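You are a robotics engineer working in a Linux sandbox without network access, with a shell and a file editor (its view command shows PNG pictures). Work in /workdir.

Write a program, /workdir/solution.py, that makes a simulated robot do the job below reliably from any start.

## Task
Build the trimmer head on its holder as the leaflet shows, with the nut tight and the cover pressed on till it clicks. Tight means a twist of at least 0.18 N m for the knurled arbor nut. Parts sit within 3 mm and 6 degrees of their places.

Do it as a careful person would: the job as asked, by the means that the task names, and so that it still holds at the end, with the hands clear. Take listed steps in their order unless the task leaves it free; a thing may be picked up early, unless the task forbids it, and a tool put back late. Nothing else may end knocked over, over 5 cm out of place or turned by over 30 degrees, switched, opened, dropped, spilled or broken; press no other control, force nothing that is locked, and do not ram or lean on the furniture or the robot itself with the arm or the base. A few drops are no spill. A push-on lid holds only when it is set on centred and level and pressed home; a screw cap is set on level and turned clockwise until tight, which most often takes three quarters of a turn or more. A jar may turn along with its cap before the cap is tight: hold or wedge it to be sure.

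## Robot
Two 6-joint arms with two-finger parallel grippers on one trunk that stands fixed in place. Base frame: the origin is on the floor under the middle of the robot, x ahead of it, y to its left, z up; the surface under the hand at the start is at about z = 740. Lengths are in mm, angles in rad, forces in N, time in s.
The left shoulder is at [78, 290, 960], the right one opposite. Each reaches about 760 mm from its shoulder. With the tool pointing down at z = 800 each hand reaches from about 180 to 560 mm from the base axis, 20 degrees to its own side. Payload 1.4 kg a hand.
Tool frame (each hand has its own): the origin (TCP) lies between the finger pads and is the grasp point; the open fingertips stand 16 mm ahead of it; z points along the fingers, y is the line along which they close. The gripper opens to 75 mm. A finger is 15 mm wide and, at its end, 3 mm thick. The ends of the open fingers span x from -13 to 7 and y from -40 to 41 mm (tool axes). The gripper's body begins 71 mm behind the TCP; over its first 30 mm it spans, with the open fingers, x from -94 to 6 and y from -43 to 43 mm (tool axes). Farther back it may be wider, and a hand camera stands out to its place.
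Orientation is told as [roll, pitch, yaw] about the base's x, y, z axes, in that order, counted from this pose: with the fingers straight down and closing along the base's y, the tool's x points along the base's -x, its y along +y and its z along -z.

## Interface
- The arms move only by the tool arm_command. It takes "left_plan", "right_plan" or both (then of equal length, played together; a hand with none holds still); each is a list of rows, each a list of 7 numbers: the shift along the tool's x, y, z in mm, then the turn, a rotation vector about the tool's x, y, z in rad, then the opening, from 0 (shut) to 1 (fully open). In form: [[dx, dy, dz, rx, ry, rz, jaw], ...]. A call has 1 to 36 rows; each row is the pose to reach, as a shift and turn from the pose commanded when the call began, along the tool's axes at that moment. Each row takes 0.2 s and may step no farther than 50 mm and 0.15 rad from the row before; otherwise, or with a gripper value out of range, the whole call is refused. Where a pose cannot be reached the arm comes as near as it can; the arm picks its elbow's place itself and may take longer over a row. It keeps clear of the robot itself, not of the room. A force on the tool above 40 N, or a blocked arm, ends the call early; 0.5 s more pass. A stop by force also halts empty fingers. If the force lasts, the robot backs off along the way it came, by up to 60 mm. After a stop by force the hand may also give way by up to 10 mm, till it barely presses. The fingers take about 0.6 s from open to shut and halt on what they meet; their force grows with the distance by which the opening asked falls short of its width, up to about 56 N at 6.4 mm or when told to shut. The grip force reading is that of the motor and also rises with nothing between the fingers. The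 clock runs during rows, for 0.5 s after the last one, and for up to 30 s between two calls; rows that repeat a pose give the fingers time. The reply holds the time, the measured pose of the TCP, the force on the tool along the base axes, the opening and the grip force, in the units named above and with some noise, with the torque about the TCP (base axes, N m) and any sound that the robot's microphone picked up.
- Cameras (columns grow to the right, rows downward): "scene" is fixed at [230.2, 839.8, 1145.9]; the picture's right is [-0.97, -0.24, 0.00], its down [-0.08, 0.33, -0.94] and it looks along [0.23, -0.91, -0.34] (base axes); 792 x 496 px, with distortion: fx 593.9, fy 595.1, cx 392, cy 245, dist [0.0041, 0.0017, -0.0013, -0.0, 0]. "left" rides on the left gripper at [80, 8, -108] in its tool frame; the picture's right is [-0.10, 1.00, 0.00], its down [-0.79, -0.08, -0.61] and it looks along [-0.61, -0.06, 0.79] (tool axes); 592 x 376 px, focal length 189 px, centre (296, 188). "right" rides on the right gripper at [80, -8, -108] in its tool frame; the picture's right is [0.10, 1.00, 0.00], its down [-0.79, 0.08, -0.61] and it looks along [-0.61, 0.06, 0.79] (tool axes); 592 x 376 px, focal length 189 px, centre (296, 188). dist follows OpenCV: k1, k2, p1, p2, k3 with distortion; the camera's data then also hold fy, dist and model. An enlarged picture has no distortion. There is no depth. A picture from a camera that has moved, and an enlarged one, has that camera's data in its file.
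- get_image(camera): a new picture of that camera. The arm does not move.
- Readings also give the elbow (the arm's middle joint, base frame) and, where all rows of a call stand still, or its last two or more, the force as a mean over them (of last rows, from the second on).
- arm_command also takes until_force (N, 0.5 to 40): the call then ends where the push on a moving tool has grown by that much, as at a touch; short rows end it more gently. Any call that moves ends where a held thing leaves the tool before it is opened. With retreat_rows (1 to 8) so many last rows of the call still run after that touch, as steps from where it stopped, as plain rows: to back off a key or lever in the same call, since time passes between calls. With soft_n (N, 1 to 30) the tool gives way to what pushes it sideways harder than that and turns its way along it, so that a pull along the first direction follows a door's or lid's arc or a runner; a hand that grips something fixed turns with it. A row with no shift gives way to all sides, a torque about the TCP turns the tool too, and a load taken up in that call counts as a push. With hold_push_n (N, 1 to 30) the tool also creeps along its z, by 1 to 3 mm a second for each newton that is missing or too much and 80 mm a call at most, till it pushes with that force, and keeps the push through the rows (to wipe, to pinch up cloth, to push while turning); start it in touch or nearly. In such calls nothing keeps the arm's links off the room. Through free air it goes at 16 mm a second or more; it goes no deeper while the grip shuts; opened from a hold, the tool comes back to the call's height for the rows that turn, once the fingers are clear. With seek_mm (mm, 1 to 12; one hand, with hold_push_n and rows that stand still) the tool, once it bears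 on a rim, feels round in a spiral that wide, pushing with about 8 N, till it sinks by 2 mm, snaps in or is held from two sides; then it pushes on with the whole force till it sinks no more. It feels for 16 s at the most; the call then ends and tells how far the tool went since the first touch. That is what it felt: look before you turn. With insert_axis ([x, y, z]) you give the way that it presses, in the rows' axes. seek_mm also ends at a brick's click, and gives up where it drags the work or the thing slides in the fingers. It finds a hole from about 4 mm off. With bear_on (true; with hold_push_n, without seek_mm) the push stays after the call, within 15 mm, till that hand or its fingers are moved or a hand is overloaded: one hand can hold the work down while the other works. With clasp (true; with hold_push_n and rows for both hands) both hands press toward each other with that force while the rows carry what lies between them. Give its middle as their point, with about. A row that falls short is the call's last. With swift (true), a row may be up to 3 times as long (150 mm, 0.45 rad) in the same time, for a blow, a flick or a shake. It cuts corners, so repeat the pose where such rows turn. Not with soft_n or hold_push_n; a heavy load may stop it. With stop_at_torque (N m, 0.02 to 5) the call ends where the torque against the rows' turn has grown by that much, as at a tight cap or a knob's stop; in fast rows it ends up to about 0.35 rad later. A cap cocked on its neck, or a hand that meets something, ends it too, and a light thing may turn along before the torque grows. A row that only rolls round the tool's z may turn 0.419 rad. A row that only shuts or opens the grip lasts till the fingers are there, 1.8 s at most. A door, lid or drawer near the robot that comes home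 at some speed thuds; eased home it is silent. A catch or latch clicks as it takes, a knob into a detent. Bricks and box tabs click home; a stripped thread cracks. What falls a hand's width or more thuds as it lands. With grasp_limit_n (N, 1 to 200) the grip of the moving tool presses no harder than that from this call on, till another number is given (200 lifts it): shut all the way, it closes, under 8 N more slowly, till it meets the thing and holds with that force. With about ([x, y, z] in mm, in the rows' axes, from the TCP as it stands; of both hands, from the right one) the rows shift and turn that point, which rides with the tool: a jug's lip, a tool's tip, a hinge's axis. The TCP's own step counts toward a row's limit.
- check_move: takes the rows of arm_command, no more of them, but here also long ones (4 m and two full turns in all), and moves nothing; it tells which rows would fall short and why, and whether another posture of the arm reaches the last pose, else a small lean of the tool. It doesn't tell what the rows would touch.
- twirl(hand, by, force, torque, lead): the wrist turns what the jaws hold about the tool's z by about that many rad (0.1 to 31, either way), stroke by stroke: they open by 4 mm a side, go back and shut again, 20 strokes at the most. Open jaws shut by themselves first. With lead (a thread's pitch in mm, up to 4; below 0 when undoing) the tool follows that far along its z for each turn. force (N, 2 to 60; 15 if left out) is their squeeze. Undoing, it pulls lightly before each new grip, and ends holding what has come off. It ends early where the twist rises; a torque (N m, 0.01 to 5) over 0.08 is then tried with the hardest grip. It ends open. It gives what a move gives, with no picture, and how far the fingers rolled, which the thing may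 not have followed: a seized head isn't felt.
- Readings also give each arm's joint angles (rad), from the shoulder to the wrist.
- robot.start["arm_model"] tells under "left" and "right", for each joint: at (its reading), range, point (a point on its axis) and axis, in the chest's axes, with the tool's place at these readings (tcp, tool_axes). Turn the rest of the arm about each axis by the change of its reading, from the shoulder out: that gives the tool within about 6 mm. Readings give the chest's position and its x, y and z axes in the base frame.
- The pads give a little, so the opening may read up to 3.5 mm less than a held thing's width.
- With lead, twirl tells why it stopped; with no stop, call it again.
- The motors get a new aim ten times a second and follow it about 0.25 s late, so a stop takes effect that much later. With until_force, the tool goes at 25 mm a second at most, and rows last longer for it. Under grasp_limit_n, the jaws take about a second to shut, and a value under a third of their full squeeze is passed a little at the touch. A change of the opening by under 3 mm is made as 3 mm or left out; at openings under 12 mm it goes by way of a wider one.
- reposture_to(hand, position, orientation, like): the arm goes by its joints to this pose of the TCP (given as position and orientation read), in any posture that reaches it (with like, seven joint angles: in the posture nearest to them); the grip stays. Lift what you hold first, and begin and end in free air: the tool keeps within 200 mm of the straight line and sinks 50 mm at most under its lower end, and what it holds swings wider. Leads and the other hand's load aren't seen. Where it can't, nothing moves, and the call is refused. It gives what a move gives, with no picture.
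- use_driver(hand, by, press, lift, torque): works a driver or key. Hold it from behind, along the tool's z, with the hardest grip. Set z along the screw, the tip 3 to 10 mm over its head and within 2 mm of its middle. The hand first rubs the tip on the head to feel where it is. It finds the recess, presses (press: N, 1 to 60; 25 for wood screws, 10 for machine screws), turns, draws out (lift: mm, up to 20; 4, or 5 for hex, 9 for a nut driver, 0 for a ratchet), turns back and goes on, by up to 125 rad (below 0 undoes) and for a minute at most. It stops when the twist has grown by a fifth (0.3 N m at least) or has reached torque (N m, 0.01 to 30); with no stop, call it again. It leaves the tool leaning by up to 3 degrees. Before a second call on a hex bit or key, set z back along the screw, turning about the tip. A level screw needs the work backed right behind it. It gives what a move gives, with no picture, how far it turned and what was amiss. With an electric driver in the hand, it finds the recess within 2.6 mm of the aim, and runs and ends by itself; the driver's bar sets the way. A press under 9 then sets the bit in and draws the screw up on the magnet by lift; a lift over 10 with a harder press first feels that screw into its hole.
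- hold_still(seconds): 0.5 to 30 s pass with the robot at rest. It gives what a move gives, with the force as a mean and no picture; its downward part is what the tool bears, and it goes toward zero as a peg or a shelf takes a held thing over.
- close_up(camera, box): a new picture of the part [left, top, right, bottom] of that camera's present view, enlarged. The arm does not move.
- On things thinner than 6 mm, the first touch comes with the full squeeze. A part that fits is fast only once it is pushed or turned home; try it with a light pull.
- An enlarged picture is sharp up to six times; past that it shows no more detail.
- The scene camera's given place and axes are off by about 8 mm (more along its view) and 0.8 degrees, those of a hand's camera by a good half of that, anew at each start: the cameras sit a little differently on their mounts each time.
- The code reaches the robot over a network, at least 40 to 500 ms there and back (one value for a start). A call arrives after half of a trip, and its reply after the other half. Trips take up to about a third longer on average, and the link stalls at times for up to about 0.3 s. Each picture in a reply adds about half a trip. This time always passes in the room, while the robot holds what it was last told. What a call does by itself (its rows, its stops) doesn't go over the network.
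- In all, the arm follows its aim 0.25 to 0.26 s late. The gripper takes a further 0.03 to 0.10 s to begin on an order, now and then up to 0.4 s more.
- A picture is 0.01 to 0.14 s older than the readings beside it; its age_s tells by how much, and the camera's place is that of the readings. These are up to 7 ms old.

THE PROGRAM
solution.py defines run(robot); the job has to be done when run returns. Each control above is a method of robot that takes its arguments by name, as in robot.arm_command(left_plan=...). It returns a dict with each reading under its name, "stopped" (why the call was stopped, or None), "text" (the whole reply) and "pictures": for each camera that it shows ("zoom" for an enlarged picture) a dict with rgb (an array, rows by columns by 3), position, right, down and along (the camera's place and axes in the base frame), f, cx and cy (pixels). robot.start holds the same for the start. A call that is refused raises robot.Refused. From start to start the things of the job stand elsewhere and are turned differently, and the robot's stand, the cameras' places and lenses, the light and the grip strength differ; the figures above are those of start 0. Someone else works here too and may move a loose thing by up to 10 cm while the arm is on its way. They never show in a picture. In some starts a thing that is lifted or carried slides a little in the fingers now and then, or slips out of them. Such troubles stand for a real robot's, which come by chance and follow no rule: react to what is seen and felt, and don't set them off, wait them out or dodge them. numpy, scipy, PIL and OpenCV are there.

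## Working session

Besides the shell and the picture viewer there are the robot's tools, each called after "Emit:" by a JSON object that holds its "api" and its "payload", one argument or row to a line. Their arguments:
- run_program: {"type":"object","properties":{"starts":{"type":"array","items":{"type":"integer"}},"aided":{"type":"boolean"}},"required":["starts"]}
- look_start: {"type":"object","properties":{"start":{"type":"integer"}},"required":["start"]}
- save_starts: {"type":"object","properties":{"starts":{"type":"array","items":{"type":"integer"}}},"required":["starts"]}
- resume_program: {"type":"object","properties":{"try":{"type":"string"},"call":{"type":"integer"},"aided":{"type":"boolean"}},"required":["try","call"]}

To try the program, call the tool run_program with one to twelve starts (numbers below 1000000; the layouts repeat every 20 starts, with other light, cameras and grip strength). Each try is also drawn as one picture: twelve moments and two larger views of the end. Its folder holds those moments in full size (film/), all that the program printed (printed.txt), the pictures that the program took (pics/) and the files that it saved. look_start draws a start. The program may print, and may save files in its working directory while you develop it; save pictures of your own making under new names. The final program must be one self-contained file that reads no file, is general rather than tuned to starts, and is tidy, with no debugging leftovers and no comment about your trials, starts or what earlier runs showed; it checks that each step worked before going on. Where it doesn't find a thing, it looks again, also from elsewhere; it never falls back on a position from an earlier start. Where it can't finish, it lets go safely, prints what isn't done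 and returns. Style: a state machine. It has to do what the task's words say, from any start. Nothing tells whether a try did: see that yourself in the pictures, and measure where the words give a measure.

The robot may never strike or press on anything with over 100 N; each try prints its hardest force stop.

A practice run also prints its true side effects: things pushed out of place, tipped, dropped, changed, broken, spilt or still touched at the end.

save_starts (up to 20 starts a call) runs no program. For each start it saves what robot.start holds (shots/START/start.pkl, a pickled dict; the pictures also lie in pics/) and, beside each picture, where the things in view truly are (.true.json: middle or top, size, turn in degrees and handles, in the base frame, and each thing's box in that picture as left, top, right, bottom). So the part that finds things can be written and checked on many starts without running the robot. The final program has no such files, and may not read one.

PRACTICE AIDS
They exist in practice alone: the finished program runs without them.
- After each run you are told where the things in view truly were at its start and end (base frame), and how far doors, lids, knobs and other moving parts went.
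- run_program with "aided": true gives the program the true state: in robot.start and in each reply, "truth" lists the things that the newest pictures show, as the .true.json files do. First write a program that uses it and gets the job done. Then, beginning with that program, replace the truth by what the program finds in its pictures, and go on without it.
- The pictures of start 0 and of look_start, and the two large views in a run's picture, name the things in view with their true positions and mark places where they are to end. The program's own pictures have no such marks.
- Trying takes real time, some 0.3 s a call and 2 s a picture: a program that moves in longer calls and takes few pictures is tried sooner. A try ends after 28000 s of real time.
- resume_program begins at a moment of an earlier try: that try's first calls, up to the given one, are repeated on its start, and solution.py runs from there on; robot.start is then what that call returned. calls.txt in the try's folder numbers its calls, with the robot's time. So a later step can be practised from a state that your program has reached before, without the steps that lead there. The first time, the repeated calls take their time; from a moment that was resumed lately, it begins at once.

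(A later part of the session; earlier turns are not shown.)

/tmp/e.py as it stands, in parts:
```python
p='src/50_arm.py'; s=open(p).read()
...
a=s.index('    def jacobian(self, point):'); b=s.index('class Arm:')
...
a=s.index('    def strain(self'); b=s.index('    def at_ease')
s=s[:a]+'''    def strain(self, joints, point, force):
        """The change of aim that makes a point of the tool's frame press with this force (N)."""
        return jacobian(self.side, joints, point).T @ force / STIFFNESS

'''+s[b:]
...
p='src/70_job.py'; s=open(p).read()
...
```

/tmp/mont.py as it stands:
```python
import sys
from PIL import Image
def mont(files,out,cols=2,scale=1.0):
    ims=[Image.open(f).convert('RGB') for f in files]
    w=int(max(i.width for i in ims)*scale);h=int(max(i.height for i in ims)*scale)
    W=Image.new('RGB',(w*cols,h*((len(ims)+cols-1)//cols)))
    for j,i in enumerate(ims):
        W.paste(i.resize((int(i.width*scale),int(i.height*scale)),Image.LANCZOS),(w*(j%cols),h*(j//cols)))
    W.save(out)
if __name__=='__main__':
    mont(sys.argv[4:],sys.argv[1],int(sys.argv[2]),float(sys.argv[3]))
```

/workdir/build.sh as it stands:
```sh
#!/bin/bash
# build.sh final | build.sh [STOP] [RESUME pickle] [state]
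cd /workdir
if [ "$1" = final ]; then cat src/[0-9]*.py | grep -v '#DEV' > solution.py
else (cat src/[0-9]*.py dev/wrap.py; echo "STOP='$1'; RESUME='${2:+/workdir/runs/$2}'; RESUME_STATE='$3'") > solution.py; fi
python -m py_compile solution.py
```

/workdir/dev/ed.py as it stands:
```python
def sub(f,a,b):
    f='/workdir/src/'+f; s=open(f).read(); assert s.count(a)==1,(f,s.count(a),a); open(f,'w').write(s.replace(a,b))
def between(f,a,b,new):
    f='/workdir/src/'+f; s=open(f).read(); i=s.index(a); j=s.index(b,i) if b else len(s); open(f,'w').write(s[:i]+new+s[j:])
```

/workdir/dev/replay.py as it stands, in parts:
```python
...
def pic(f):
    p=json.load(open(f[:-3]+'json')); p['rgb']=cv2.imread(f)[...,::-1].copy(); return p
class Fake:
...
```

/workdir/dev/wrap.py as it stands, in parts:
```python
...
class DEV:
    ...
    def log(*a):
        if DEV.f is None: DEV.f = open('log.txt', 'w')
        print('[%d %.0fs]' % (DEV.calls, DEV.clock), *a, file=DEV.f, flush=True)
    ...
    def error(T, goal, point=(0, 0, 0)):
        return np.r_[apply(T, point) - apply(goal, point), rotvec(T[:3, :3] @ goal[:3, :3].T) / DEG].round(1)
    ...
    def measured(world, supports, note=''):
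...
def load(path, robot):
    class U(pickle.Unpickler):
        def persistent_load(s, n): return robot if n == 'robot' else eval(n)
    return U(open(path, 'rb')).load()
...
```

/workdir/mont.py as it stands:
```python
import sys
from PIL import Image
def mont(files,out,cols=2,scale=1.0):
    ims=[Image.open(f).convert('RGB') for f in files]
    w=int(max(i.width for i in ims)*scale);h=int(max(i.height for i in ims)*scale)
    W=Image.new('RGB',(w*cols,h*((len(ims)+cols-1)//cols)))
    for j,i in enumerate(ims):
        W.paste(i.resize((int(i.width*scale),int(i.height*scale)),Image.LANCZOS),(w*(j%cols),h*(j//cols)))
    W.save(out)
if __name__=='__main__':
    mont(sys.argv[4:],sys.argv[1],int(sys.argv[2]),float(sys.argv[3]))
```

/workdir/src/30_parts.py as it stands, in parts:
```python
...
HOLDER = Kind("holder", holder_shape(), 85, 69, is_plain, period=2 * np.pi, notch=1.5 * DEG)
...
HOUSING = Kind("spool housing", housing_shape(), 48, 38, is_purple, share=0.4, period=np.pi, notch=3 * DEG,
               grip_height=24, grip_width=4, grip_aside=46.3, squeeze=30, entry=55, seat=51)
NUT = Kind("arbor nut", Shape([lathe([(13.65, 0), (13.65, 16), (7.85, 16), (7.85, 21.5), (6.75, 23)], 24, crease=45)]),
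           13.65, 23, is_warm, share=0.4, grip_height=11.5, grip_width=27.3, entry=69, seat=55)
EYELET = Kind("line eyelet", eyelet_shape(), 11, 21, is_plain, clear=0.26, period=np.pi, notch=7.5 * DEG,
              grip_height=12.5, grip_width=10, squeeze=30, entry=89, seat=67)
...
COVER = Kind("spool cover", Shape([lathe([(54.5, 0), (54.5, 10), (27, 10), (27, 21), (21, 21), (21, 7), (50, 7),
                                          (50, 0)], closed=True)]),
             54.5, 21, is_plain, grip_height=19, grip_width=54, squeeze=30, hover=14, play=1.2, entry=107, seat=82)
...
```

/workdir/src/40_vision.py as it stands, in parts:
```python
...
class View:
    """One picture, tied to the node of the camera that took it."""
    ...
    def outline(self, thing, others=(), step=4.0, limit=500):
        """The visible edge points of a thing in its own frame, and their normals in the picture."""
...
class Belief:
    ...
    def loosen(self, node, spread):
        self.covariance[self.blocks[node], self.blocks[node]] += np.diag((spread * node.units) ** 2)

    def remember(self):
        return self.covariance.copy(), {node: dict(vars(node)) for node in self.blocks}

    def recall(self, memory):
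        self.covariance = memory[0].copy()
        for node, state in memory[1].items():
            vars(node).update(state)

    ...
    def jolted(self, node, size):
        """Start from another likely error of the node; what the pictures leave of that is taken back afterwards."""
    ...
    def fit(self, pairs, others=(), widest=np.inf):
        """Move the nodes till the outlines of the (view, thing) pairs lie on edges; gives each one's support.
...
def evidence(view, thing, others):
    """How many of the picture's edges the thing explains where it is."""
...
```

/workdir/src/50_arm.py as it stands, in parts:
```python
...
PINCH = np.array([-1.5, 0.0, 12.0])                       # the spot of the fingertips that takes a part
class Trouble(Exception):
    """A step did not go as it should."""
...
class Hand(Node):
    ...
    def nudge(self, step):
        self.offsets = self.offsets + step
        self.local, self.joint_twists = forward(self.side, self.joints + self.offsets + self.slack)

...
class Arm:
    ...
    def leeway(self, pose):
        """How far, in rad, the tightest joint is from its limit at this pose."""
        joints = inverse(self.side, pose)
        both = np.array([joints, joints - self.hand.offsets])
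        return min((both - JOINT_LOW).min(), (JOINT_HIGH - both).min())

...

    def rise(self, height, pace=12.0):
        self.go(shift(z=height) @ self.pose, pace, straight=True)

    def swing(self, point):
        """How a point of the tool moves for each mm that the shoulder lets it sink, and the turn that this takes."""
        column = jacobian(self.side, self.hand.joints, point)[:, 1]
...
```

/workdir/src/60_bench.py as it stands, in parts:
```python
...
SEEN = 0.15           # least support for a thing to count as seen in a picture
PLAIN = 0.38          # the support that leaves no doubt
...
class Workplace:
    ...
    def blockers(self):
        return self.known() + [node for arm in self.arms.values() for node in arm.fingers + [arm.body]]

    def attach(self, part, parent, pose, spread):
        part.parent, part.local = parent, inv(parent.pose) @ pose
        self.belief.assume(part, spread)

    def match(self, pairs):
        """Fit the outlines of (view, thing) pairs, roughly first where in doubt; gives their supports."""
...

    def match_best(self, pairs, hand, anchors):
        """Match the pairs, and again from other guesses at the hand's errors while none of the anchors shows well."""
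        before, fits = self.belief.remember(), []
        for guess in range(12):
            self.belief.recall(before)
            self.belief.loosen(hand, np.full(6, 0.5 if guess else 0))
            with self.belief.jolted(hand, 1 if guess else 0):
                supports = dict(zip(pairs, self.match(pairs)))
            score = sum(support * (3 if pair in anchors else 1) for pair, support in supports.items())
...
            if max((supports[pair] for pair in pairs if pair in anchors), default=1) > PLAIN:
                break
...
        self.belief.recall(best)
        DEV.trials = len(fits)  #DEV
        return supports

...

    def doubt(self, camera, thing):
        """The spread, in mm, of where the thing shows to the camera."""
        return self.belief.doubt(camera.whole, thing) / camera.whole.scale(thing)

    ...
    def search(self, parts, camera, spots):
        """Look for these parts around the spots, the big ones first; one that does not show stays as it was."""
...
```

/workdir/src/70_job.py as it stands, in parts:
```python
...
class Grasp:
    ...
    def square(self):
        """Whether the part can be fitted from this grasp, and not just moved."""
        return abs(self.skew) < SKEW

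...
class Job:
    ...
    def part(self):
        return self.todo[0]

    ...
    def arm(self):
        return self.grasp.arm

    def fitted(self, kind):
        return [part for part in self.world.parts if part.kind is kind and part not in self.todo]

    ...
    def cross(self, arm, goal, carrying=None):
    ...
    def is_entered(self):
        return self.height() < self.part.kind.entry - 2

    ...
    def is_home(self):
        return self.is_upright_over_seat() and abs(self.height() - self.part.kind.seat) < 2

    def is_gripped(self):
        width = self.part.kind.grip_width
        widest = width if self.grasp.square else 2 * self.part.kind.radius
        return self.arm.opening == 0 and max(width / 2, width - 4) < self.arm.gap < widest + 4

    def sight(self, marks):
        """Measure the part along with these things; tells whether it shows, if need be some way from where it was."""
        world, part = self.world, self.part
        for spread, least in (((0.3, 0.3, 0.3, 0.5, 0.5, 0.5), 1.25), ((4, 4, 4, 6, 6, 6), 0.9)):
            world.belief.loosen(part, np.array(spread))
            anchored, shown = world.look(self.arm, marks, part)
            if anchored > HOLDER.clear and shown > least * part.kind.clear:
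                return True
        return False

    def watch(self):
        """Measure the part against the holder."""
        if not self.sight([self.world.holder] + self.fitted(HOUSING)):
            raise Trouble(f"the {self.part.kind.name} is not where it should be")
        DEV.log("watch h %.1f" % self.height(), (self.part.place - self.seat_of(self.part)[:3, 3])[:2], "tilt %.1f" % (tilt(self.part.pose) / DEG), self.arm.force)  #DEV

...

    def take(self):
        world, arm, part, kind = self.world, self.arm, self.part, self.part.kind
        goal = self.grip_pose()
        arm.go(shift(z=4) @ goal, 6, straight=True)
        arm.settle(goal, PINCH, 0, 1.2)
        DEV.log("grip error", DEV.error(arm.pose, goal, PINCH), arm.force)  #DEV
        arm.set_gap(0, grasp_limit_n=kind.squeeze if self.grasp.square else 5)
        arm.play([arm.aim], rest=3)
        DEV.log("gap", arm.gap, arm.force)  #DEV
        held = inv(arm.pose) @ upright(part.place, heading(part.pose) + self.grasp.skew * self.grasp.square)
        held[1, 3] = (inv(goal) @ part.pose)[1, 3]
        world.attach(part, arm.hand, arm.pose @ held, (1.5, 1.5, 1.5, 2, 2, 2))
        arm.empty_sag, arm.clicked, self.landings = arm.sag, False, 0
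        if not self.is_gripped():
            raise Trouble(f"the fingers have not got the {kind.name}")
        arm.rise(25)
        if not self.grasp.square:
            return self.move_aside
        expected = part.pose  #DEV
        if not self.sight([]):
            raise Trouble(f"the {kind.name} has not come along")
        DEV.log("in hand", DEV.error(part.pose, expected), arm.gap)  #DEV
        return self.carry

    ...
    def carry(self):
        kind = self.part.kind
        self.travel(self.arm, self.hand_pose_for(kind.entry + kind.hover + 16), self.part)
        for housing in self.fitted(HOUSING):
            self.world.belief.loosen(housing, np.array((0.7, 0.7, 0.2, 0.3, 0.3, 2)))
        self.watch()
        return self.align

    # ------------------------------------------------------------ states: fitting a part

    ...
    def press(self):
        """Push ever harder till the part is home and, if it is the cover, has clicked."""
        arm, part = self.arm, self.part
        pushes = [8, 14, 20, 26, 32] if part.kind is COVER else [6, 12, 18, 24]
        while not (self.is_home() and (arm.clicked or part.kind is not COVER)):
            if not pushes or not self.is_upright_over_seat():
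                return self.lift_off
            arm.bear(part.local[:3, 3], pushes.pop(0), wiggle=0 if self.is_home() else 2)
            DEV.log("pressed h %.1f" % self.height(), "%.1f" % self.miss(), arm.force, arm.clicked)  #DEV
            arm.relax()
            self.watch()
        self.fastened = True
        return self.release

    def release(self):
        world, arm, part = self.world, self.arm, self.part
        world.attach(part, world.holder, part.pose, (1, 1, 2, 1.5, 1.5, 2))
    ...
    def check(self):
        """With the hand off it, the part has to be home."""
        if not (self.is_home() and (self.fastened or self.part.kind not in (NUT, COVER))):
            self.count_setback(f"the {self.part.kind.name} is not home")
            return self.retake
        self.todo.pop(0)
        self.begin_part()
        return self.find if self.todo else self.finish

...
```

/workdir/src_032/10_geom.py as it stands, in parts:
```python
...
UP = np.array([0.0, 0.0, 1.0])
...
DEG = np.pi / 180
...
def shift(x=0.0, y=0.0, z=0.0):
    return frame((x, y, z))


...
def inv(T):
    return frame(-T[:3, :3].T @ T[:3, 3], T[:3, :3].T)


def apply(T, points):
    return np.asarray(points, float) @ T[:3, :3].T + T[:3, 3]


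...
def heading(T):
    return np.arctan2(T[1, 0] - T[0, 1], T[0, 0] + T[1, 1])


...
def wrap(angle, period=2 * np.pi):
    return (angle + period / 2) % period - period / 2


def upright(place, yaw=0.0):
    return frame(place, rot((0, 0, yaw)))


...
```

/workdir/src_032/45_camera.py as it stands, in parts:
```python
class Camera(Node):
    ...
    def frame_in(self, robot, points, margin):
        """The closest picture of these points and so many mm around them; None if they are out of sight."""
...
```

```bash
cd /workdir && cat dev/lib2.py | head -8; cat > dev/t44.py <<'EOF'
exec(open('/workdir/dev/replay.py').read())
def setup(d,call,n=3):
    F=Fake('/workdir/runs/'+d); job=load(F.d+'/s%03d.pkl'%call,F)[0]; w=job.world
    views=[View(pic(F.zooms[k]),w.scene if k==call else job.arm.camera) for k in range(call-n+1,call+1)]
    return job,w,views
if __name__=='__main__':
  for d,call in (('034_start154',389),('034_start154',397),('034_start154',402)):
    job,w,views=setup(d,call); H=job.fitted(HOUSING)[0]; things=[w.holder,H,job.part]
    pairs=[(v,t) for v in views for t in things if len(v.outline(t,w.blockers())[0])>9]
    mem=w.belief.remember(); print(d,call)
    for dy in (-4,-2,0,2,3,4,6):
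        w.belief.recall(mem); t0=time.time()
        w.belief.loosen(H,np.array((.5,.5,.1,.2,.2,4))); H.nudge(np.r_[0,0,0,0,0,dy*DEG])
        s=w.belief.fit(pairs,w.blockers(),widest=0.5)
        print(dy,'yaw %.1f'%((heading(H.pose)-heading(w.holder.pose))/DEG),[round(x,3) for x,p in zip(s,pairs) if p[1] is H],[round(evidence(v,H,w.blockers()),1) for v in views],'%.1fs'%(time.time()-t0))
EOF
python dev/t44.py
```

```text
import pickle, glob, json, os, time, sys
from plot import *
for f in sorted(glob.glob('/workdir/src/[0-9]*.py')): exec(compile(open(f).read(),f,'exec'))
np.set_printoptions(precision=2,suppress=True,linewidth=200)
_s=open('/workdir/dev/lib.py').read(); exec(_s[_s.index('def campose'):])
034_start154 389
-4 yaw -90.9 [0.374, 0.553, 0.311] [92.9, 32.9, 85.3] 0.1s
-2 yaw -87.9 [0.455, 0.644, 0.37] [121.2, 39.2, 118.9] 0.1s
0 yaw -87.7 [0.451, 0.612, 0.421] [118.5, 39.0, 124.2] 0.1s
2 yaw -87.6 [0.443, 0.586, 0.387] [118.4, 39.2, 123.7] 0.1s
3 yaw -87.0 [0.382, 0.563, 0.332] [107.9, 39.0, 101.0] 0.1s
4 yaw -84.3 [0.358, 0.569, 0.317] [87.8, 36.3, 79.6] 0.1s
6 yaw -82.1 [0.348, 0.529, 0.318] [89.0, 34.8, 79.7] 0.1s
034_start154 397
-4 yaw -90.5 [0.38, 0.472, 0.291] [94.1, 44.4, 76.3] 0.1s
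-2 yaw -87.8 [0.446, 0.535, 0.35] [110.5, 49.1, 112.4] 0.1s
0 yaw -87.7 [0.453, 0.571, 0.409] [110.8, 48.9, 114.0] 0.1s
2 yaw -87.4 [0.432, 0.555, 0.365] [106.1, 45.7, 110.1] 0.1s
3 yaw -85.4 [0.419, 0.541, 0.287] [89.7, 44.7, 65.8] 0.1s
4 yaw -84.9 [0.426, 0.512, 0.281] [88.7, 43.1, 65.9] 0.1s
6 yaw -82.0 [0.385, 0.491, 0.284] [78.6, 38.0, 65.9] 0.1s
034_start154 402
-4 yaw -90.3 [0.439, 0.459, 0.294] [99.7, 40.0, 72.4] 0.1s
-2 yaw -87.8 [0.504, 0.547, 0.361] [114.5, 46.0, 106.2] 0.1s
0 yaw -87.7 [0.508, 0.589, 0.415] [114.1, 45.8, 108.6] 0.1s
2 yaw -87.4 [0.508, 0.567, 0.365] [109.3, 41.9, 103.2] 0.1s
3 yaw -85.2 [0.488, 0.594, 0.283] [92.5, 40.5, 59.0] 0.1s
4 yaw -84.8 [0.485, 0.58, 0.277] [90.2, 39.9, 59.4] 0.1s
6 yaw -81.8 [0.448, 0.555, 0.293] [84.1, 34.5, 64.2] 0.1s
```

```bash
cd /workdir && cat > dev/t45.py <<'EOF'
__name__='x'; exec(open('/workdir/dev/t44.py').read())
for d in sorted(glob.glob('/workdir/runs/03[34]_*')):
    out=[]; first=False
    for l in open(d+'/log.txt'):
        if '== carry:eyelet' in l: first=True
        if '== insert:eyelet' in l and first:
            first=False; call=int(l[1:].split()[0]); job=load(d+'/s%03d.pkl'%call,None)[0]
            P,Hn=job.part.pose,job.arm.pose; x=P[:3,0]*np.sign(P[:3,0]@Hn[:3,1]); r=np.cross(Hn[:3,1],x)/DEG
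            pin=apply(inv(P),apply(Hn,PINCH))*[1,np.sign(P[0,1]),1]
            out.append('%s roll %5.1f yaw %5.1f pinch %5.1f %5.1f y %4.1f '%(job.arm.side[0],r[0],r[2],pin[1],pin[2],pin[0]))
        if out and not first and ':eyelet' in l and 'lift_off' in l: out[-1]+='L'
    print(d[-12:],' | '.join('%-55s'%o for o in out))
EOF
python dev/t45.py
```

```text
033_start101 l roll  -0.6 yaw  -0.2 pinch   0.0  11.1 y  0.2         | l roll  -0.4 yaw  -0.0 pinch  -2.0  11.6 y -0.2        
033_start102 l roll  -0.7 yaw  -1.3 pinch  -0.3  11.8 y  0.2         | l roll  -0.6 yaw  -0.4 pinch  -1.7  11.9 y  0.1        
033_start103 l roll  -0.1 yaw   0.2 pinch   0.3  14.0 y  0.0         | l roll  -0.2 yaw  -0.4 pinch  -0.1  12.3 y  0.0        
033_start104 l roll  -0.5 yaw  -0.1 pinch  -0.1  11.3 y  0.1         | l roll  -0.2 yaw  -0.2 pinch  -0.5  11.2 y  0.0        
033_start105 r roll   0.1 yaw  -0.2 pinch  -0.6  12.8 y  0.2         | l roll  -0.3 yaw   0.5 pinch  -1.5  12.5 y  0.1        
033_start106 l roll   0.0 yaw   0.3 pinch   0.1  12.6 y  0.1         | l roll  -1.9 yaw  -1.6 pinch  -0.8  12.8 y  0.1        
033_start107 l roll  -0.3 yaw   0.2 pinch  -0.0  11.4 y -0.1         | l roll  -0.1 yaw   0.5 pinch  -1.2  11.5 y  0.1        
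033_start109 l roll  -0.3 yaw  -1.1 pinch  -0.3  13.5 y  0.1         | l roll  -0.2 yaw  -0.1 pinch  -1.6  12.3 y  0.1        
033_start112 l roll  -0.1 yaw   0.0 pinch   0.4  12.9 y -0.1         | l roll  -0.3 yaw   0.1 pinch  -1.0  11.7 y  0.1        
033_start113 r roll   0.0 yaw   0.5 pinch   0.3  12.6 y  0.2         | l roll  -0.5 yaw  -0.6 pinch  -1.9  12.6 y -0.0        
033_start114 r roll  -0.0 yaw   0.1 pinch   0.1  10.9 y -0.0         | l roll  -0.7 yaw  -0.3 pinch  -1.9  11.4 y -0.1        
033_start115 l roll  -0.0 yaw   0.4 pinch  -0.2  13.2 y -0.2         | l roll  -0.1 yaw   0.2 pinch   0.1  12.4 y -0.2        
034_start103 l roll  -0.6 yaw  -0.2 pinch  -1.4  13.0 y -0.1         | l roll   0.2 yaw  -0.4 pinch  -1.2  13.2 y  0.1        
034_start104 l roll  -0.2 yaw  -0.3 pinch   0.3  11.3 y  0.0         | l roll  -0.1 yaw  -0.4 pinch   0.4  11.2 y  0.0        
034_start120 l roll  -0.7 yaw   0.1 pinch   1.1  14.4 y -0.1         | l roll  -0.9 yaw  -3.1 pinch   0.2  12.6 y -0.3 L      
034_start128 l roll  -0.3 yaw  -0.6 pinch  -1.5  11.9 y -0.1         | l roll  -0.2 yaw   0.2 pinch   0.4  12.0 y  0.1        
034_start130 r roll   0.4 yaw   0.4 pinch   0.9  13.4 y  0.1         | l roll  -0.6 yaw   0.2 pinch  -0.4  11.8 y  0.1 L      
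034_start131 l roll  -0.4 yaw  -1.0 pinch  -0.4  10.9 y -0.1         | l roll  -0.1 yaw  -0.0 pinch   0.2  11.4 y  0.1        
034_start136 l roll  -0.3 yaw  -0.3 pinch   0.1  12.2 y -0.1         | l roll  -0.1 yaw  -0.1 pinch  -0.3  12.7 y  0.1        
034_start137 r roll  -0.0 yaw  -0.1 pinch  -0.3  13.0 y -0.1         | l roll  -0.2 yaw   0.1 pinch  -0.9  12.5 y  0.1        
034_start138 l roll  -0.7 yaw  -0.6 pinch  -0.7  12.2 y  0.2         | l roll  -1.5 yaw  -0.4 pinch  -0.0  13.2 y  0.1        
034_start139 r roll   0.5 yaw   0.4 pinch   0.0  14.0 y  0.0         | l roll   0.2 yaw   0.5 pinch  -0.7  13.0 y  0.1        
034_start154 r roll  -0.0 yaw   2.8 pinch   6.6  10.1 y -1.2 LLLLLL  | l roll  -0.4 yaw  -0.2 pinch  -1.7  10.8 y -0.0 L       | l roll  -0.6 yaw  -0.1 pinch  -0.7  11.6 y  0.0        
034_start155 l roll  -0.1 yaw  -0.2 pinch   1.0  13.0 y -0.2         | l roll   0.1 yaw   0.5 pinch  -0.5  12.2 y  0.2        
```

```bash
cd /workdir && for d in runs/03[34]_*; do echo -n "${d:7:1}_${d: -3} "; tail -1 $d/log.txt | grep -o "'holder', [^)]*" | cut -c11- | tr '\n' ' '; done | fold -w 160; echo; sed -n '/== calibrate/,/take:cup/p' runs/034_start103/log.txt | grep -v guess | cut -c1-110;  sed -n '/approach:hous/,/align:hous/p' runs/034_start103/log.txt | grep  ' v0' | cut -c1-110; python mont.py /tmp/a.jpg 1 0.8 runs/034_start103/v050.jpg runs/034_start103/v051.jpg runs/034_start154/v070.jpg
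```

```text
3_101 [547.5, -11.0, 739.6], -1 3_102 [553.6, -11.1, 736.0], -1 3_103 [554.5, 1.3, 736.3], 1 3_104 [538.9, 2.1, 738.7], 0 3_105 [542.8, 0.1, 739.0], 0 3_106 [56
2.8, 3.7, 736.3], 1 3_107 [555.5, -7.7, 738.3], -1 3_109 [556.6, -3.4, 737.6], 0 3_112 [544.9, -0.6, 738.2], 0 3_113 [554.1, -11.9, 738.6], -1 3_114 [551.7, 4.3
, 738.4], 0 3_115 [550.3, -7.1, 738.9], -1 4_103 [557.5, -5.4, 733.7], 0 4_104 [540.5, -0.3, 738.8], 0 4_120 [548.3, 8.9, 740.1], 1 4_128 [548.6, -12.4, 740.3],
 -2 4_130 [548.5, -8.4, 738.9], -1 4_131 [552.4, -3.8, 735.4], -1 4_136 [550.7, -7.3, 738.3], -1 4_137 [557.8, 6.4, 733.9], 0 4_138 [549.3, -2.5, 737.4], 0 4_13
9 [561.2, 0.2, 737.7], 0 4_154 [556.1, 2.6, 736.5], 0 4_155 [549.3, -5.1, 738.2], -1 
[15 3s] == calibrate:cup
[17 86s]   v010  r:f 79,f 78
[19 86s]   v011 x1 r:hold 51 | s:hold 47,f 72,f 59
[21 90s]   v012  r:f 78,f 69
[23 90s]   v013 x1 r:hold 48 | s:hold 46,f 43,f 51
[27 102s]   v014  l:f 69,f 58
[29 102s]   v015 x1 l:hold 42 | s:hold 47,f 76,f 79
[31 106s]   v016  l:f 74,f 73
[33 106s]   v017 x1 l:hold 43 | s:hold 45,f 49,f 52
[33 106s] == find:cup
[33 106s] == approach:cup
[33 106s] plan guard cup right [ 1.4 48.  31.   0.   0.  30. ]
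[38 120s]   v018 confirmed r:cup 100
[40 120s]   v019 x1 r:cup 45 | s:cup 43,f 63,f 56
[40 120s] plan guard cup right [-0.1 48.  31.   0.   0.  30. ]
[43 123s]   v020 x1 r:cup 45 | s:cup 39,f 58,f 58
[43 123s] == take:cup
[78 192s]   v026 confirmed l:hous 100
[80 192s]   v027 x1 l:hous 40 | s:hous 7,f 3,f 0
[83 199s]   v028 x1 l:hous 41 | s:hous 7,f 7,f 0
[90 210s]   v029 x1 l:hous 28 | s:hous 35
[95 218s]   v030 x1 l:hold 46,hous 37 | s:hold 43,hous 42
```

View /tmp/a.jpg

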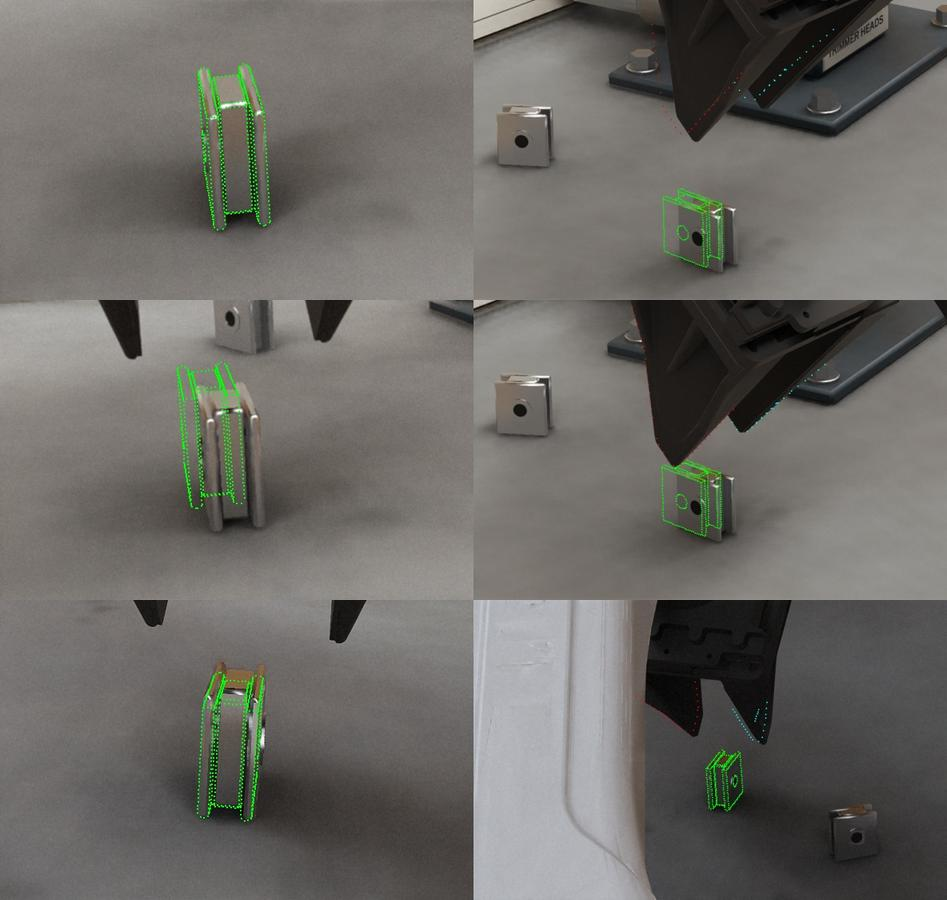

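```bash
cd /workdir && cat > dev/t46.py <<'EOF'
__name__='x'; exec(open('/workdir/dev/t44.py').read())
for d,c in (('034_start154',116),('034_start154',136),('034_start131',488),('034_start131',611)):
    job=load('/workdir/runs/%s/s%03d.pkl'%(d,c),None)[0]; a=job.arm
    print(d,c,a.side,a.hand.joints,a.hand.offsets,[round(a.leeway(shift(z=z)@a.pose),2) for z in (0,10,20,30)],'lean %.0f'%(job.grasp.lean/DEG),'yaw %.0f'%(job.grasp.seat_yaw/DEG))
import collections; L=collections.defaultdict(list)
for d in sorted(glob.glob('/workdir/runs/03[34]_*')):
    for l in open(d+'/log.txt'):
        if '== insert:' in l:
            job=load(d+'/s%03d.pkl'%int(l[1:].split()[0]),None)[0]; L[job.part.kind.name].append((job.arm.hand.joints[2],job.arm.leeway(job.arm.pose),job.grasp.lean/DEG))
for k,v in L.items(): print(k,np.percentile(v,[0,50,100],axis=0).T.round(2).tolist())
EOF
python dev/t46.py
```

```text
034_start154 116 left [ 0.6   0.99  0.9   0.78  1.47 -0.14] [ 0.    0.02 -0.03  0.    0.02 -0.02] [np.float64(0.54), np.float64(0.51), np.float64(0.47), np.float64(0.43)] lean 28 yaw -42
034_start154 136 left [ 0.61  1.19  0.59  1.    1.48 -0.14] [-0.    0.01 -0.03 -0.    0.01 -0.02] [np.float64(0.23), np.float64(0.17), np.float64(0.09), np.float64(-0.1)] lean 28 yaw -42
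034_start131 488 right [0.54 0.83 1.2  0.5  1.52 0.03] [-0.01  0.03 -0.02  0.03  0.03 -0.01] [np.float64(0.84), np.float64(0.82), np.float64(0.79), np.float64(0.77)] lean 31 yaw 30
034_start131 611 right [0.56 1.2  0.5  1.07 1.58 0.03] [-0.    0.04 -0.05  0.05  0.02 -0.01] [np.float64(0.11), np.float64(-0.02), np.float64(-0.1), np.float64(-0.1)] lean 31 yaw 30
guard cup [[0.81, 1.02, 1.16], [0.47, 0.67, 0.75], [28.0, 31.0, 34.0]]
spool housing [[0.6, 0.94, 1.1], [0.24, 0.59, 0.7], [25.0, 28.0, 34.0]]
arbor nut [[0.94, 1.06, 1.41], [0.58, 0.69, 1.07], [28.0, 31.0, 43.0]]
line eyelet [[0.72, 0.96, 1.49], [0.37, 0.62, 1.12], [28.0, 37.0, 43.0]]
spool spring [[0.34, 1.02, 1.26], [-0.03, 0.68, 0.9], [31.0, 31.0, 37.0]]
wound spool [[0.87, 0.97, 1.06], [0.53, 0.63, 0.72], [31.0, 32.5, 34.0]]
spool cover [[0.91, 1.01, 1.3], [0.57, 0.65, 0.94], [31.0, 34.0, 40.0]]
```

```bash
cd /workdir && cp -r src src_034 && PYTHONPATH=dev python - <<'EOF'
from ed import *
between('60_bench.py', "    def match_best(", "    def doubt(self, camera", '''    def match_best(self, pairs, keys, node, spread):
        """Match the pairs, and again from other guesses at the node's error while none of the key pairs shows well."""
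        before, fits = self.belief.remember(), []
        for guess in range(12):
            self.belief.recall(before)
            self.belief.loosen(node, spread * (guess > 0))
            with self.belief.jolted(node, 1 if guess > 1 else 0):
                supports = dict(zip(pairs, self.match(pairs)))
            score = sum(support * (3 if pair in keys else 1) for pair, support in supports.items())
            fits.append((score * (0.9 if guess else 1), supports, self.belief.remember()))
            if max((supports[pair] for pair in pairs if pair in keys), default=1) > PLAIN:
                break
        _, supports, best = max(fits, key=lambda fit: fit[0])
        self.belief.recall(best)
        DEV.trials = "%d/%d" % (np.argmax([fit[0] for fit in fits]), len(fits))  #DEV
        return supports

    def measure(self, pairs, *guessing):
        """Refine the belief with those (view, thing) pairs that show; gives each pair's support."""
        pairs = [(view, thing) for view, thing in pairs if view and len(view.outline(thing, self.blockers())[0]) > 9]
        supports, before = {}, self.belief.remember()
        while pairs:
            supports.update(self.match_best(pairs, *guessing))
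            if min(supports[pair] for pair in pairs) >= SEEN:
                break
            pairs = [pair for pair in pairs if supports[pair] >= SEEN]
            self.belief.recall(before)
        DEV.measured(self, supports, DEV.trials)  #DEV
        return supports

    def look(self, arm, marks, part=None, fingers=False, astray=None):
        """Measure fixed things and a part with the hand's camera and the scene's.

        Where they show poorly the hand's pose is put in doubt or, given the spread by which it may be astray, the
        part's. Gives the best support of a fixed thing in the hand's picture, and that of the part in any picture."""
        things = marks + [part] * bool(part)
        points = np.concatenate([thing.points for thing in things])
        tips = apply(arm.pose, [(0, y, z) for y in (-arm.gap / 2, arm.gap / 2) for z in (-20, 16)])
        views = [arm.camera.frame_in(self.robot, points, 12 + self.doubt(arm.camera, things[0]))]
        if marks and part and part.kind.radius < 20:
            views.append(arm.camera.frame_in(self.robot, np.r_[part.points, part.points - 15 * UP], 10))
        views.append(self.scene.frame_in(self.robot, np.r_[tips, points], 12))
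        anchors, hand = list(product(views[:1], marks)), list(product(views[-1:], arm.fingers * fingers))
        pairs = list(product(views, things)) + hand
        if astray is None:
            supports = self.measure(pairs, anchors or hand, arm.hand, np.full(6, 0.5))
        else:
            supports = self.measure(pairs, list(product(views, [part])), part, astray)
        return (max((supports.get(pair, 0) for pair in anchors), default=1),
                max(supports.get((view, part), 0) for view in views))

''')
between('70_job.py', "    def sight(self, marks):", "    def watch(self):", '''    def freedom(self):
        """How the part's pose may vary for each mm that it slides; the fingers keep an eyelet's flat faces square."""
        clamped = self.part.kind is EYELET and self.grasp.square and self.arm.opening == 0
        return np.array((0.15, 1, 1, 1.5, 0.2, 0.2) if clamped else (1, 1, 1, 1.5, 1.5, 1.5))

    def sight(self, marks):
        """Measure the part along with these things; tells whether it shows, if need be some way from where it was."""
        world, part = self.world, self.part
        world.belief.loosen(part, 0.3 * self.freedom())
        anchored, shown = world.look(self.arm, marks, part)
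        if anchored > HOLDER.clear and shown < PLAIN:
            anchored, shown = world.look(self.arm, marks, part, astray=4 * self.freedom())
        return anchored > HOLDER.clear and shown > 0.9 * part.kind.clear

''')
sub('70_job.py', """        held = inv(arm.pose) @ upright(part.place, heading(part.pose) + self.grasp.skew * self.grasp.square)
        held[1, 3] = (inv(goal) @ part.pose)[1, 3]
        world.attach(part, arm.hand, arm.pose @ held, (1.5, 1.5, 1.5, 2, 2, 2))
""", """        held = inv(goal) @ upright(part.place, heading(part.pose) + self.squaring())
        held[[0, 2], 3] = apply(inv(arm.pose), part.place)[[0, 2]]
        world.attach(part, arm.hand, arm.pose @ held, 1.5 * self.freedom())
""")
sub('70_job.py', """    def take(self):
""", """    def squaring(self):
        \"\"\"By how much the closing fingers turn the part.\"\"\"
        if self.part.kind is EYELET and self.grasp.square:
            return wrap(self.grasp.yaw - np.pi / 2 - heading(self.part.pose), np.pi)
        return 0.0

    def take(self):
""")
sub('50_arm.py', """    def rise(self, height, pace=12.0):
""", """    def rise(self, height, pace=12.0):
        \"\"\"Go straight up by so much, or as far as the arm reaches.\"\"\"
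        while height > 10 and self.leeway(shift(z=height) @ self.pose) < 0.05:
            height -= 2
""")
sub('70_job.py', """        if not (self.is_home() and (self.fastened or self.part.kind not in (NUT, COVER))):
""", """        if not self.is_done():
""")
sub('70_job.py', """    def is_gripped(self):
""", """    def is_done(self):
        return self.is_home() and (self.fastened or self.part.kind not in (NUT, COVER))

    def is_gripped(self):
""")
sub('70_job.py', """        self.watch()
        if part.kind is NUT and self.is_entered()""", """        self.watch()
        if self.is_done():
            return self.check
        if part.kind is NUT and self.is_entered()""")
EOF
cat > dev/t47.py <<'EOF'
# replay the looks at the ends of states with the new fitting
__name__='x'; exec(open('/workdir/dev/t44.py').read())
def again(d,call,n,how):
    F=Fake('/workdir/runs/'+d); job=load(F.d+'/s%03d.pkl'%call,F)[0]; w=job.world; k=[0]
    def close_up(camera,box): k[0]+=1; return {'pictures':{'zoom':pic(F.zooms[call-n+1+(k[0]-1)%n])}}
    F.close_up=close_up; LOG.clear(); t0=time.process_time(); H0=job.arm.pose; P0=inv(H0)@job.part.pose
    how(job); P=inv(job.arm.pose)@job.part.pose
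    return job,np.linalg.norm((job.arm.pose-H0)[:3,3]),DEV.error(H0@P,H0@P0),time.process_time()-t0
if sys.argv[1]=='approach':
  for d in sorted(glob.glob('/workdir/runs/034_*')):
    prev=''
    for l in open(d+'/log.txt'):
        if '== take' in l and ',f ' in prev.replace(':f',',f'):
            call=int(l[1:].split()[0]); job,dh,dp,t=again(d.split('/')[-1],call,2,lambda j:j.world.look(j.arm,[],j.part,fingers=True))
            if DEV.trials!='0/1': print(d[-3:],call,prev.split('x1')[-1].strip(),'=>',DEV.trials,fmt(LOG[-1]),'hand %.1f'%dh,dp[:3],'%.1fs'%t)
        prev=l
else:
  for d in sorted(glob.glob('/workdir/runs/034_*')):
    last=None;n=0
    for l in open(d+'/log.txt'):
        if re.search(r' v\d\d\d x',l): last=l
        if '== '+sys.argv[1] in l and last.split()[0]==l.split()[0] and n<2:
            n+=1; call=int(l[1:].split()[0]); small=l.split(':')[-1].strip() in('nut','eyelet','spring'); marks='hold' in last
            job,dh,dp,t=again(d.split('/')[-1],call,2+(small and marks),lambda j:j.sight(([j.world.holder]+j.fitted(HOUSING))*marks))
            if len(LOG)>1: print(d[-3:],call,*[fmt({p:s for p,s in x.items() if p[1] is job.part})+' =>' for x in LOG],DEV.trials,'hand %.1f'%dh,dp,'%.1fs'%t)
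EOF
(python dev/t47.py approach > /tmp/o1 2>&1 &) ; python dev/t47.py align:spring; sleep 20; cat /tmp/o1
```

```text
103 412 rs 36,rs 25,ss 32 => rs 37,rs 26,ss 31 => 0/2 hand 0.2 [-0.   0.4 -0.   0.5 -0.2 -0.6] 3.8s
131 482 rs 35,rs 26,ss 17 => rs 41,rs 28,ss 33 => 5/6 hand 0.3 [-6.4 -2.6  0.8  5.2 -2.2  3.9] 8.7s
131 498 rs 29,rs 25,ss 13 => rs 34,rs 28,ss 33 => 1/12 hand 0.1 [-6.7 -2.7  1.2  3.9 -1.5  3.2] 21.6s
138 430 rs 36,rs 25,ss 30 => rs 36,rs 25,ss 31 => 0/4 hand 0.0 [ 0.  -0.1 -0.  -0.2 -0.  -0.2] 4.8s
103 312 l:eyel 30 | s:eyel 35,f 25,f 31 => 1/2 le 31,se 35,sf 53,sf 29 hand 0.4 [ 0.4 -0.  -0.2] 0.4s
131 132 l:hous 38 | s:hous 40,f 34 => 0/12 lh 39,sh 40,sf 35 hand 0.1 [-0.1 -0.   0. ] 5.7s
131 426 l:eyel 43 | s:eyel 34,f 32,f 28 => 1/2 le 44,se 34,sf 52,sf 37 hand 0.7 [-0.7  0.   0.4] 0.4s
131 689 r:spoo 52 | s:spoo 15,f 28 => 6/12 rs 56,ss 16,sf 37 hand 0.4 [ 0.1 -0.  -0.2] 4.4s
154 370 r:eyel 26 | s:eyel 28,f 19,f 2 => 1/2 re 35,se 29,sf 41,sf 5 hand 5.8 [-4.3 -3.8  3.2] 0.7s
```

```bash
cd /workdir && PYTHONPATH=dev python - <<'EOF'
from ed import *
sq='''    def squaring(self):
        """By how much the closing fingers turn the part."""
        if self.part.kind is EYELET and self.grasp.square:
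            return wrap(self.grasp.yaw - np.pi / 2 - heading(self.part.pose), np.pi)
        return 0.0

'''
sub('70_job.py',sq,'')
sub('70_job.py','    def freedom(self):',sq+'    def freedom(self):')
EOF
sed -n '/tighten:nut/,/release:nut/p' runs/034_start128/log.txt | cut -c1-110; grep -B5 -A14 'SETBACK' runs/034_start130/log.txt | grep -v -E 'reply| v0' | cut -c1-110
```

```text
[273 686s] == tighten:nut
[274 690s]   wind [-2.4  2.5 -2.8  0.4  0.9  0.4] [4.97 2.16 0.98] 0.0 41.2
[275 692s]   wind [-1.9  1.6 -4.2  0.   0.4  0.4] [4.78 1.88 0.16] 0.02 41.2
[276 694s]   wind [-2.4  0.2 -5.   0.   0.7  0.4] [4.19 1.97 0.63] 0.03 41.2
[277 696s]   wind [-2.9 -0.6 -5.6 -0.3  1.1  0.2] [2.62 0.76 0.8 ] 0.06 41.2
[278 697s]   wind [-1.6 -0.5 -5.7 -0.3  0.5  0. ] [ 3.7   2.   -0.11] 0.05 41.2
[279 699s]   wind [-1.8 -1.  -5.9 -0.4  0.6  0.3] [0.77 0.29 0.08] 0.05 41.2
[280 701s]   wind [-0.7  0.6 -1.9 -0.2  0.3  0.4] [-3.58 -3.27  0.34] 0.03 41.2
[281 703s]   wind [-0.5  1.5  1.3  0.  -0.2  0.2] [-2.56 -2.48  0.45] 0.04 41.2
[282 705s]   wind [-1.1  1.6  1.   0.1  0.2  0.4] [-3.1  -3.32 -0.06] 0.01 41.2
[283 707s]   wind [ 2.5 -0.4  1.6  0.  -0.8 -0.2] [-3.06 -3.55 -0.57] 0.01 41.2
[284 709s]   wind [ 1.2 -1.6  1.5 -0.3 -0.4  0. ] [-3.75 -4.41 -0.06] 0.02 41.2
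[286 716s]   wind [-0.7  0.8  0.6  0.1  0.   0.1] [-5.58 -2.36  0.14] -0.05 41.2
[289 721s]   wind [-6.3 -1.1 -3.6 -0.6  0.8  1.1] [2.66 0.7  2.33] 0.02 25.9
[290 723s]   wind [-10.1  -2.9  -4.8  -1.2   1.8   0.8] [1.89 0.84 3.02] 0.02 25.9
[291 725s]   wind [-12.9  -3.8  -5.2  -1.4   2.6   0.7] [0.68 0.04 3.43] 0.08 25.9
[292 726s]   wind [-14.6  -4.8  -6.6  -1.7   3.4   1.1] [-1.11 -1.    4.61] 0.13 25.9
[293 728s]   wind [-16.2  -5.9  -7.1  -1.5   3.9   0.7] [-0.08  0.    4.72] 0.05 25.9
[294 730s]   wind [-16.5  -6.6  -7.9  -1.9   4.    2. ] [-0.49 -1.66  4.85] 0.28 25.9
[295 732s]   wind [-17.5  -7.4  -8.   -2.4   3.8   3.4] [-3.43 -4.31  1.75] 0.59 26.0
[296 734s]   wind [-15.5  -7.2  -7.9  -1.7   4.    2.4] [-4.77 -5.34  1.6 ] 0.4 26.5
[296 734s] == release:nut
[287 730s]   wind [ 9.9 -6.9  1.  -0.  -2.  -0.2] [ 0.72 -3.37 -0.37] 0.22 25.8
[288 732s]   wind [10.3 -8.7  0.8 -0.4 -1.9 -0.4] [-0.08 -3.97 -0.3 ] 0.21 25.5
[289 734s]   wind [ 13.5 -11.1   0.9  -0.3  -2.6  -1.5] [ 0.96 -3.9  -0.21] 0.12 24.1
[290 736s] 
[290 736s] SETBACK stopped in row 6 (right hand): the held thing left the tool; the commanded pose is now the 
[290 736s] == recover:nut
[294 745s] == retake:nut
[298 750s] watch h 55.2 [0.15 0.3 ] tilt 0.5 [-3.93 -2.32 -0.9 ]
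[299 759s] == screw:nut
[301 764s]   wind [ 1.5  0.   3.2  0.3 -0.5 -0.1] [-4.17 -1.32 -0.35] 0.01 41.4
[303 773s]    settle 2 h 0.9 [ 0.1  -0.34] [-0.39 -0.09 -2.05  0.66  0.24 -0.34]
[306 773s] watch h 55.0 [-0.04  0.13] tilt 0.6 [-1.9  0.1 -0.1]
[306 773s] == tighten:nut
[307 776s]   wind [-0.3 -1.7 -1.5 -0.2  0.2 -0.2] [3.9  0.74 0.15] 0.03 41.4
[308 778s]   wind [ 0.8 -2.3 -1.2 -0.2  0.3 -0.3] [4.5  1.22 0.29] 0.04 41.4
[309 780s]   wind [ 0.6 -1.5 -0.7 -0.2  0.1 -0.2] [3.48 1.07 0.72] 0.06 41.4
[310 782s]   wind [ 0.4 -1.1 -0.3 -0.3  0.1 -0.2] [ 3.34  1.54 -0.1 ] 0.04 41.4
```

```bash
cd /workdir && PYTHONPATH=dev python - <<'EOF'
from ed import *
sub('70_job.py',"""                    self.fastened = True
                    return self.release
        raise Trouble("the nut does not get tight")""","""                    self.fastened = True
                    return self.release
                if arm.gap < NUT.grip_width - 2.3:
                    break
        raise Trouble("the nut does not get tight")""")
EOF
./build.sh
```

```text
(no output)
```

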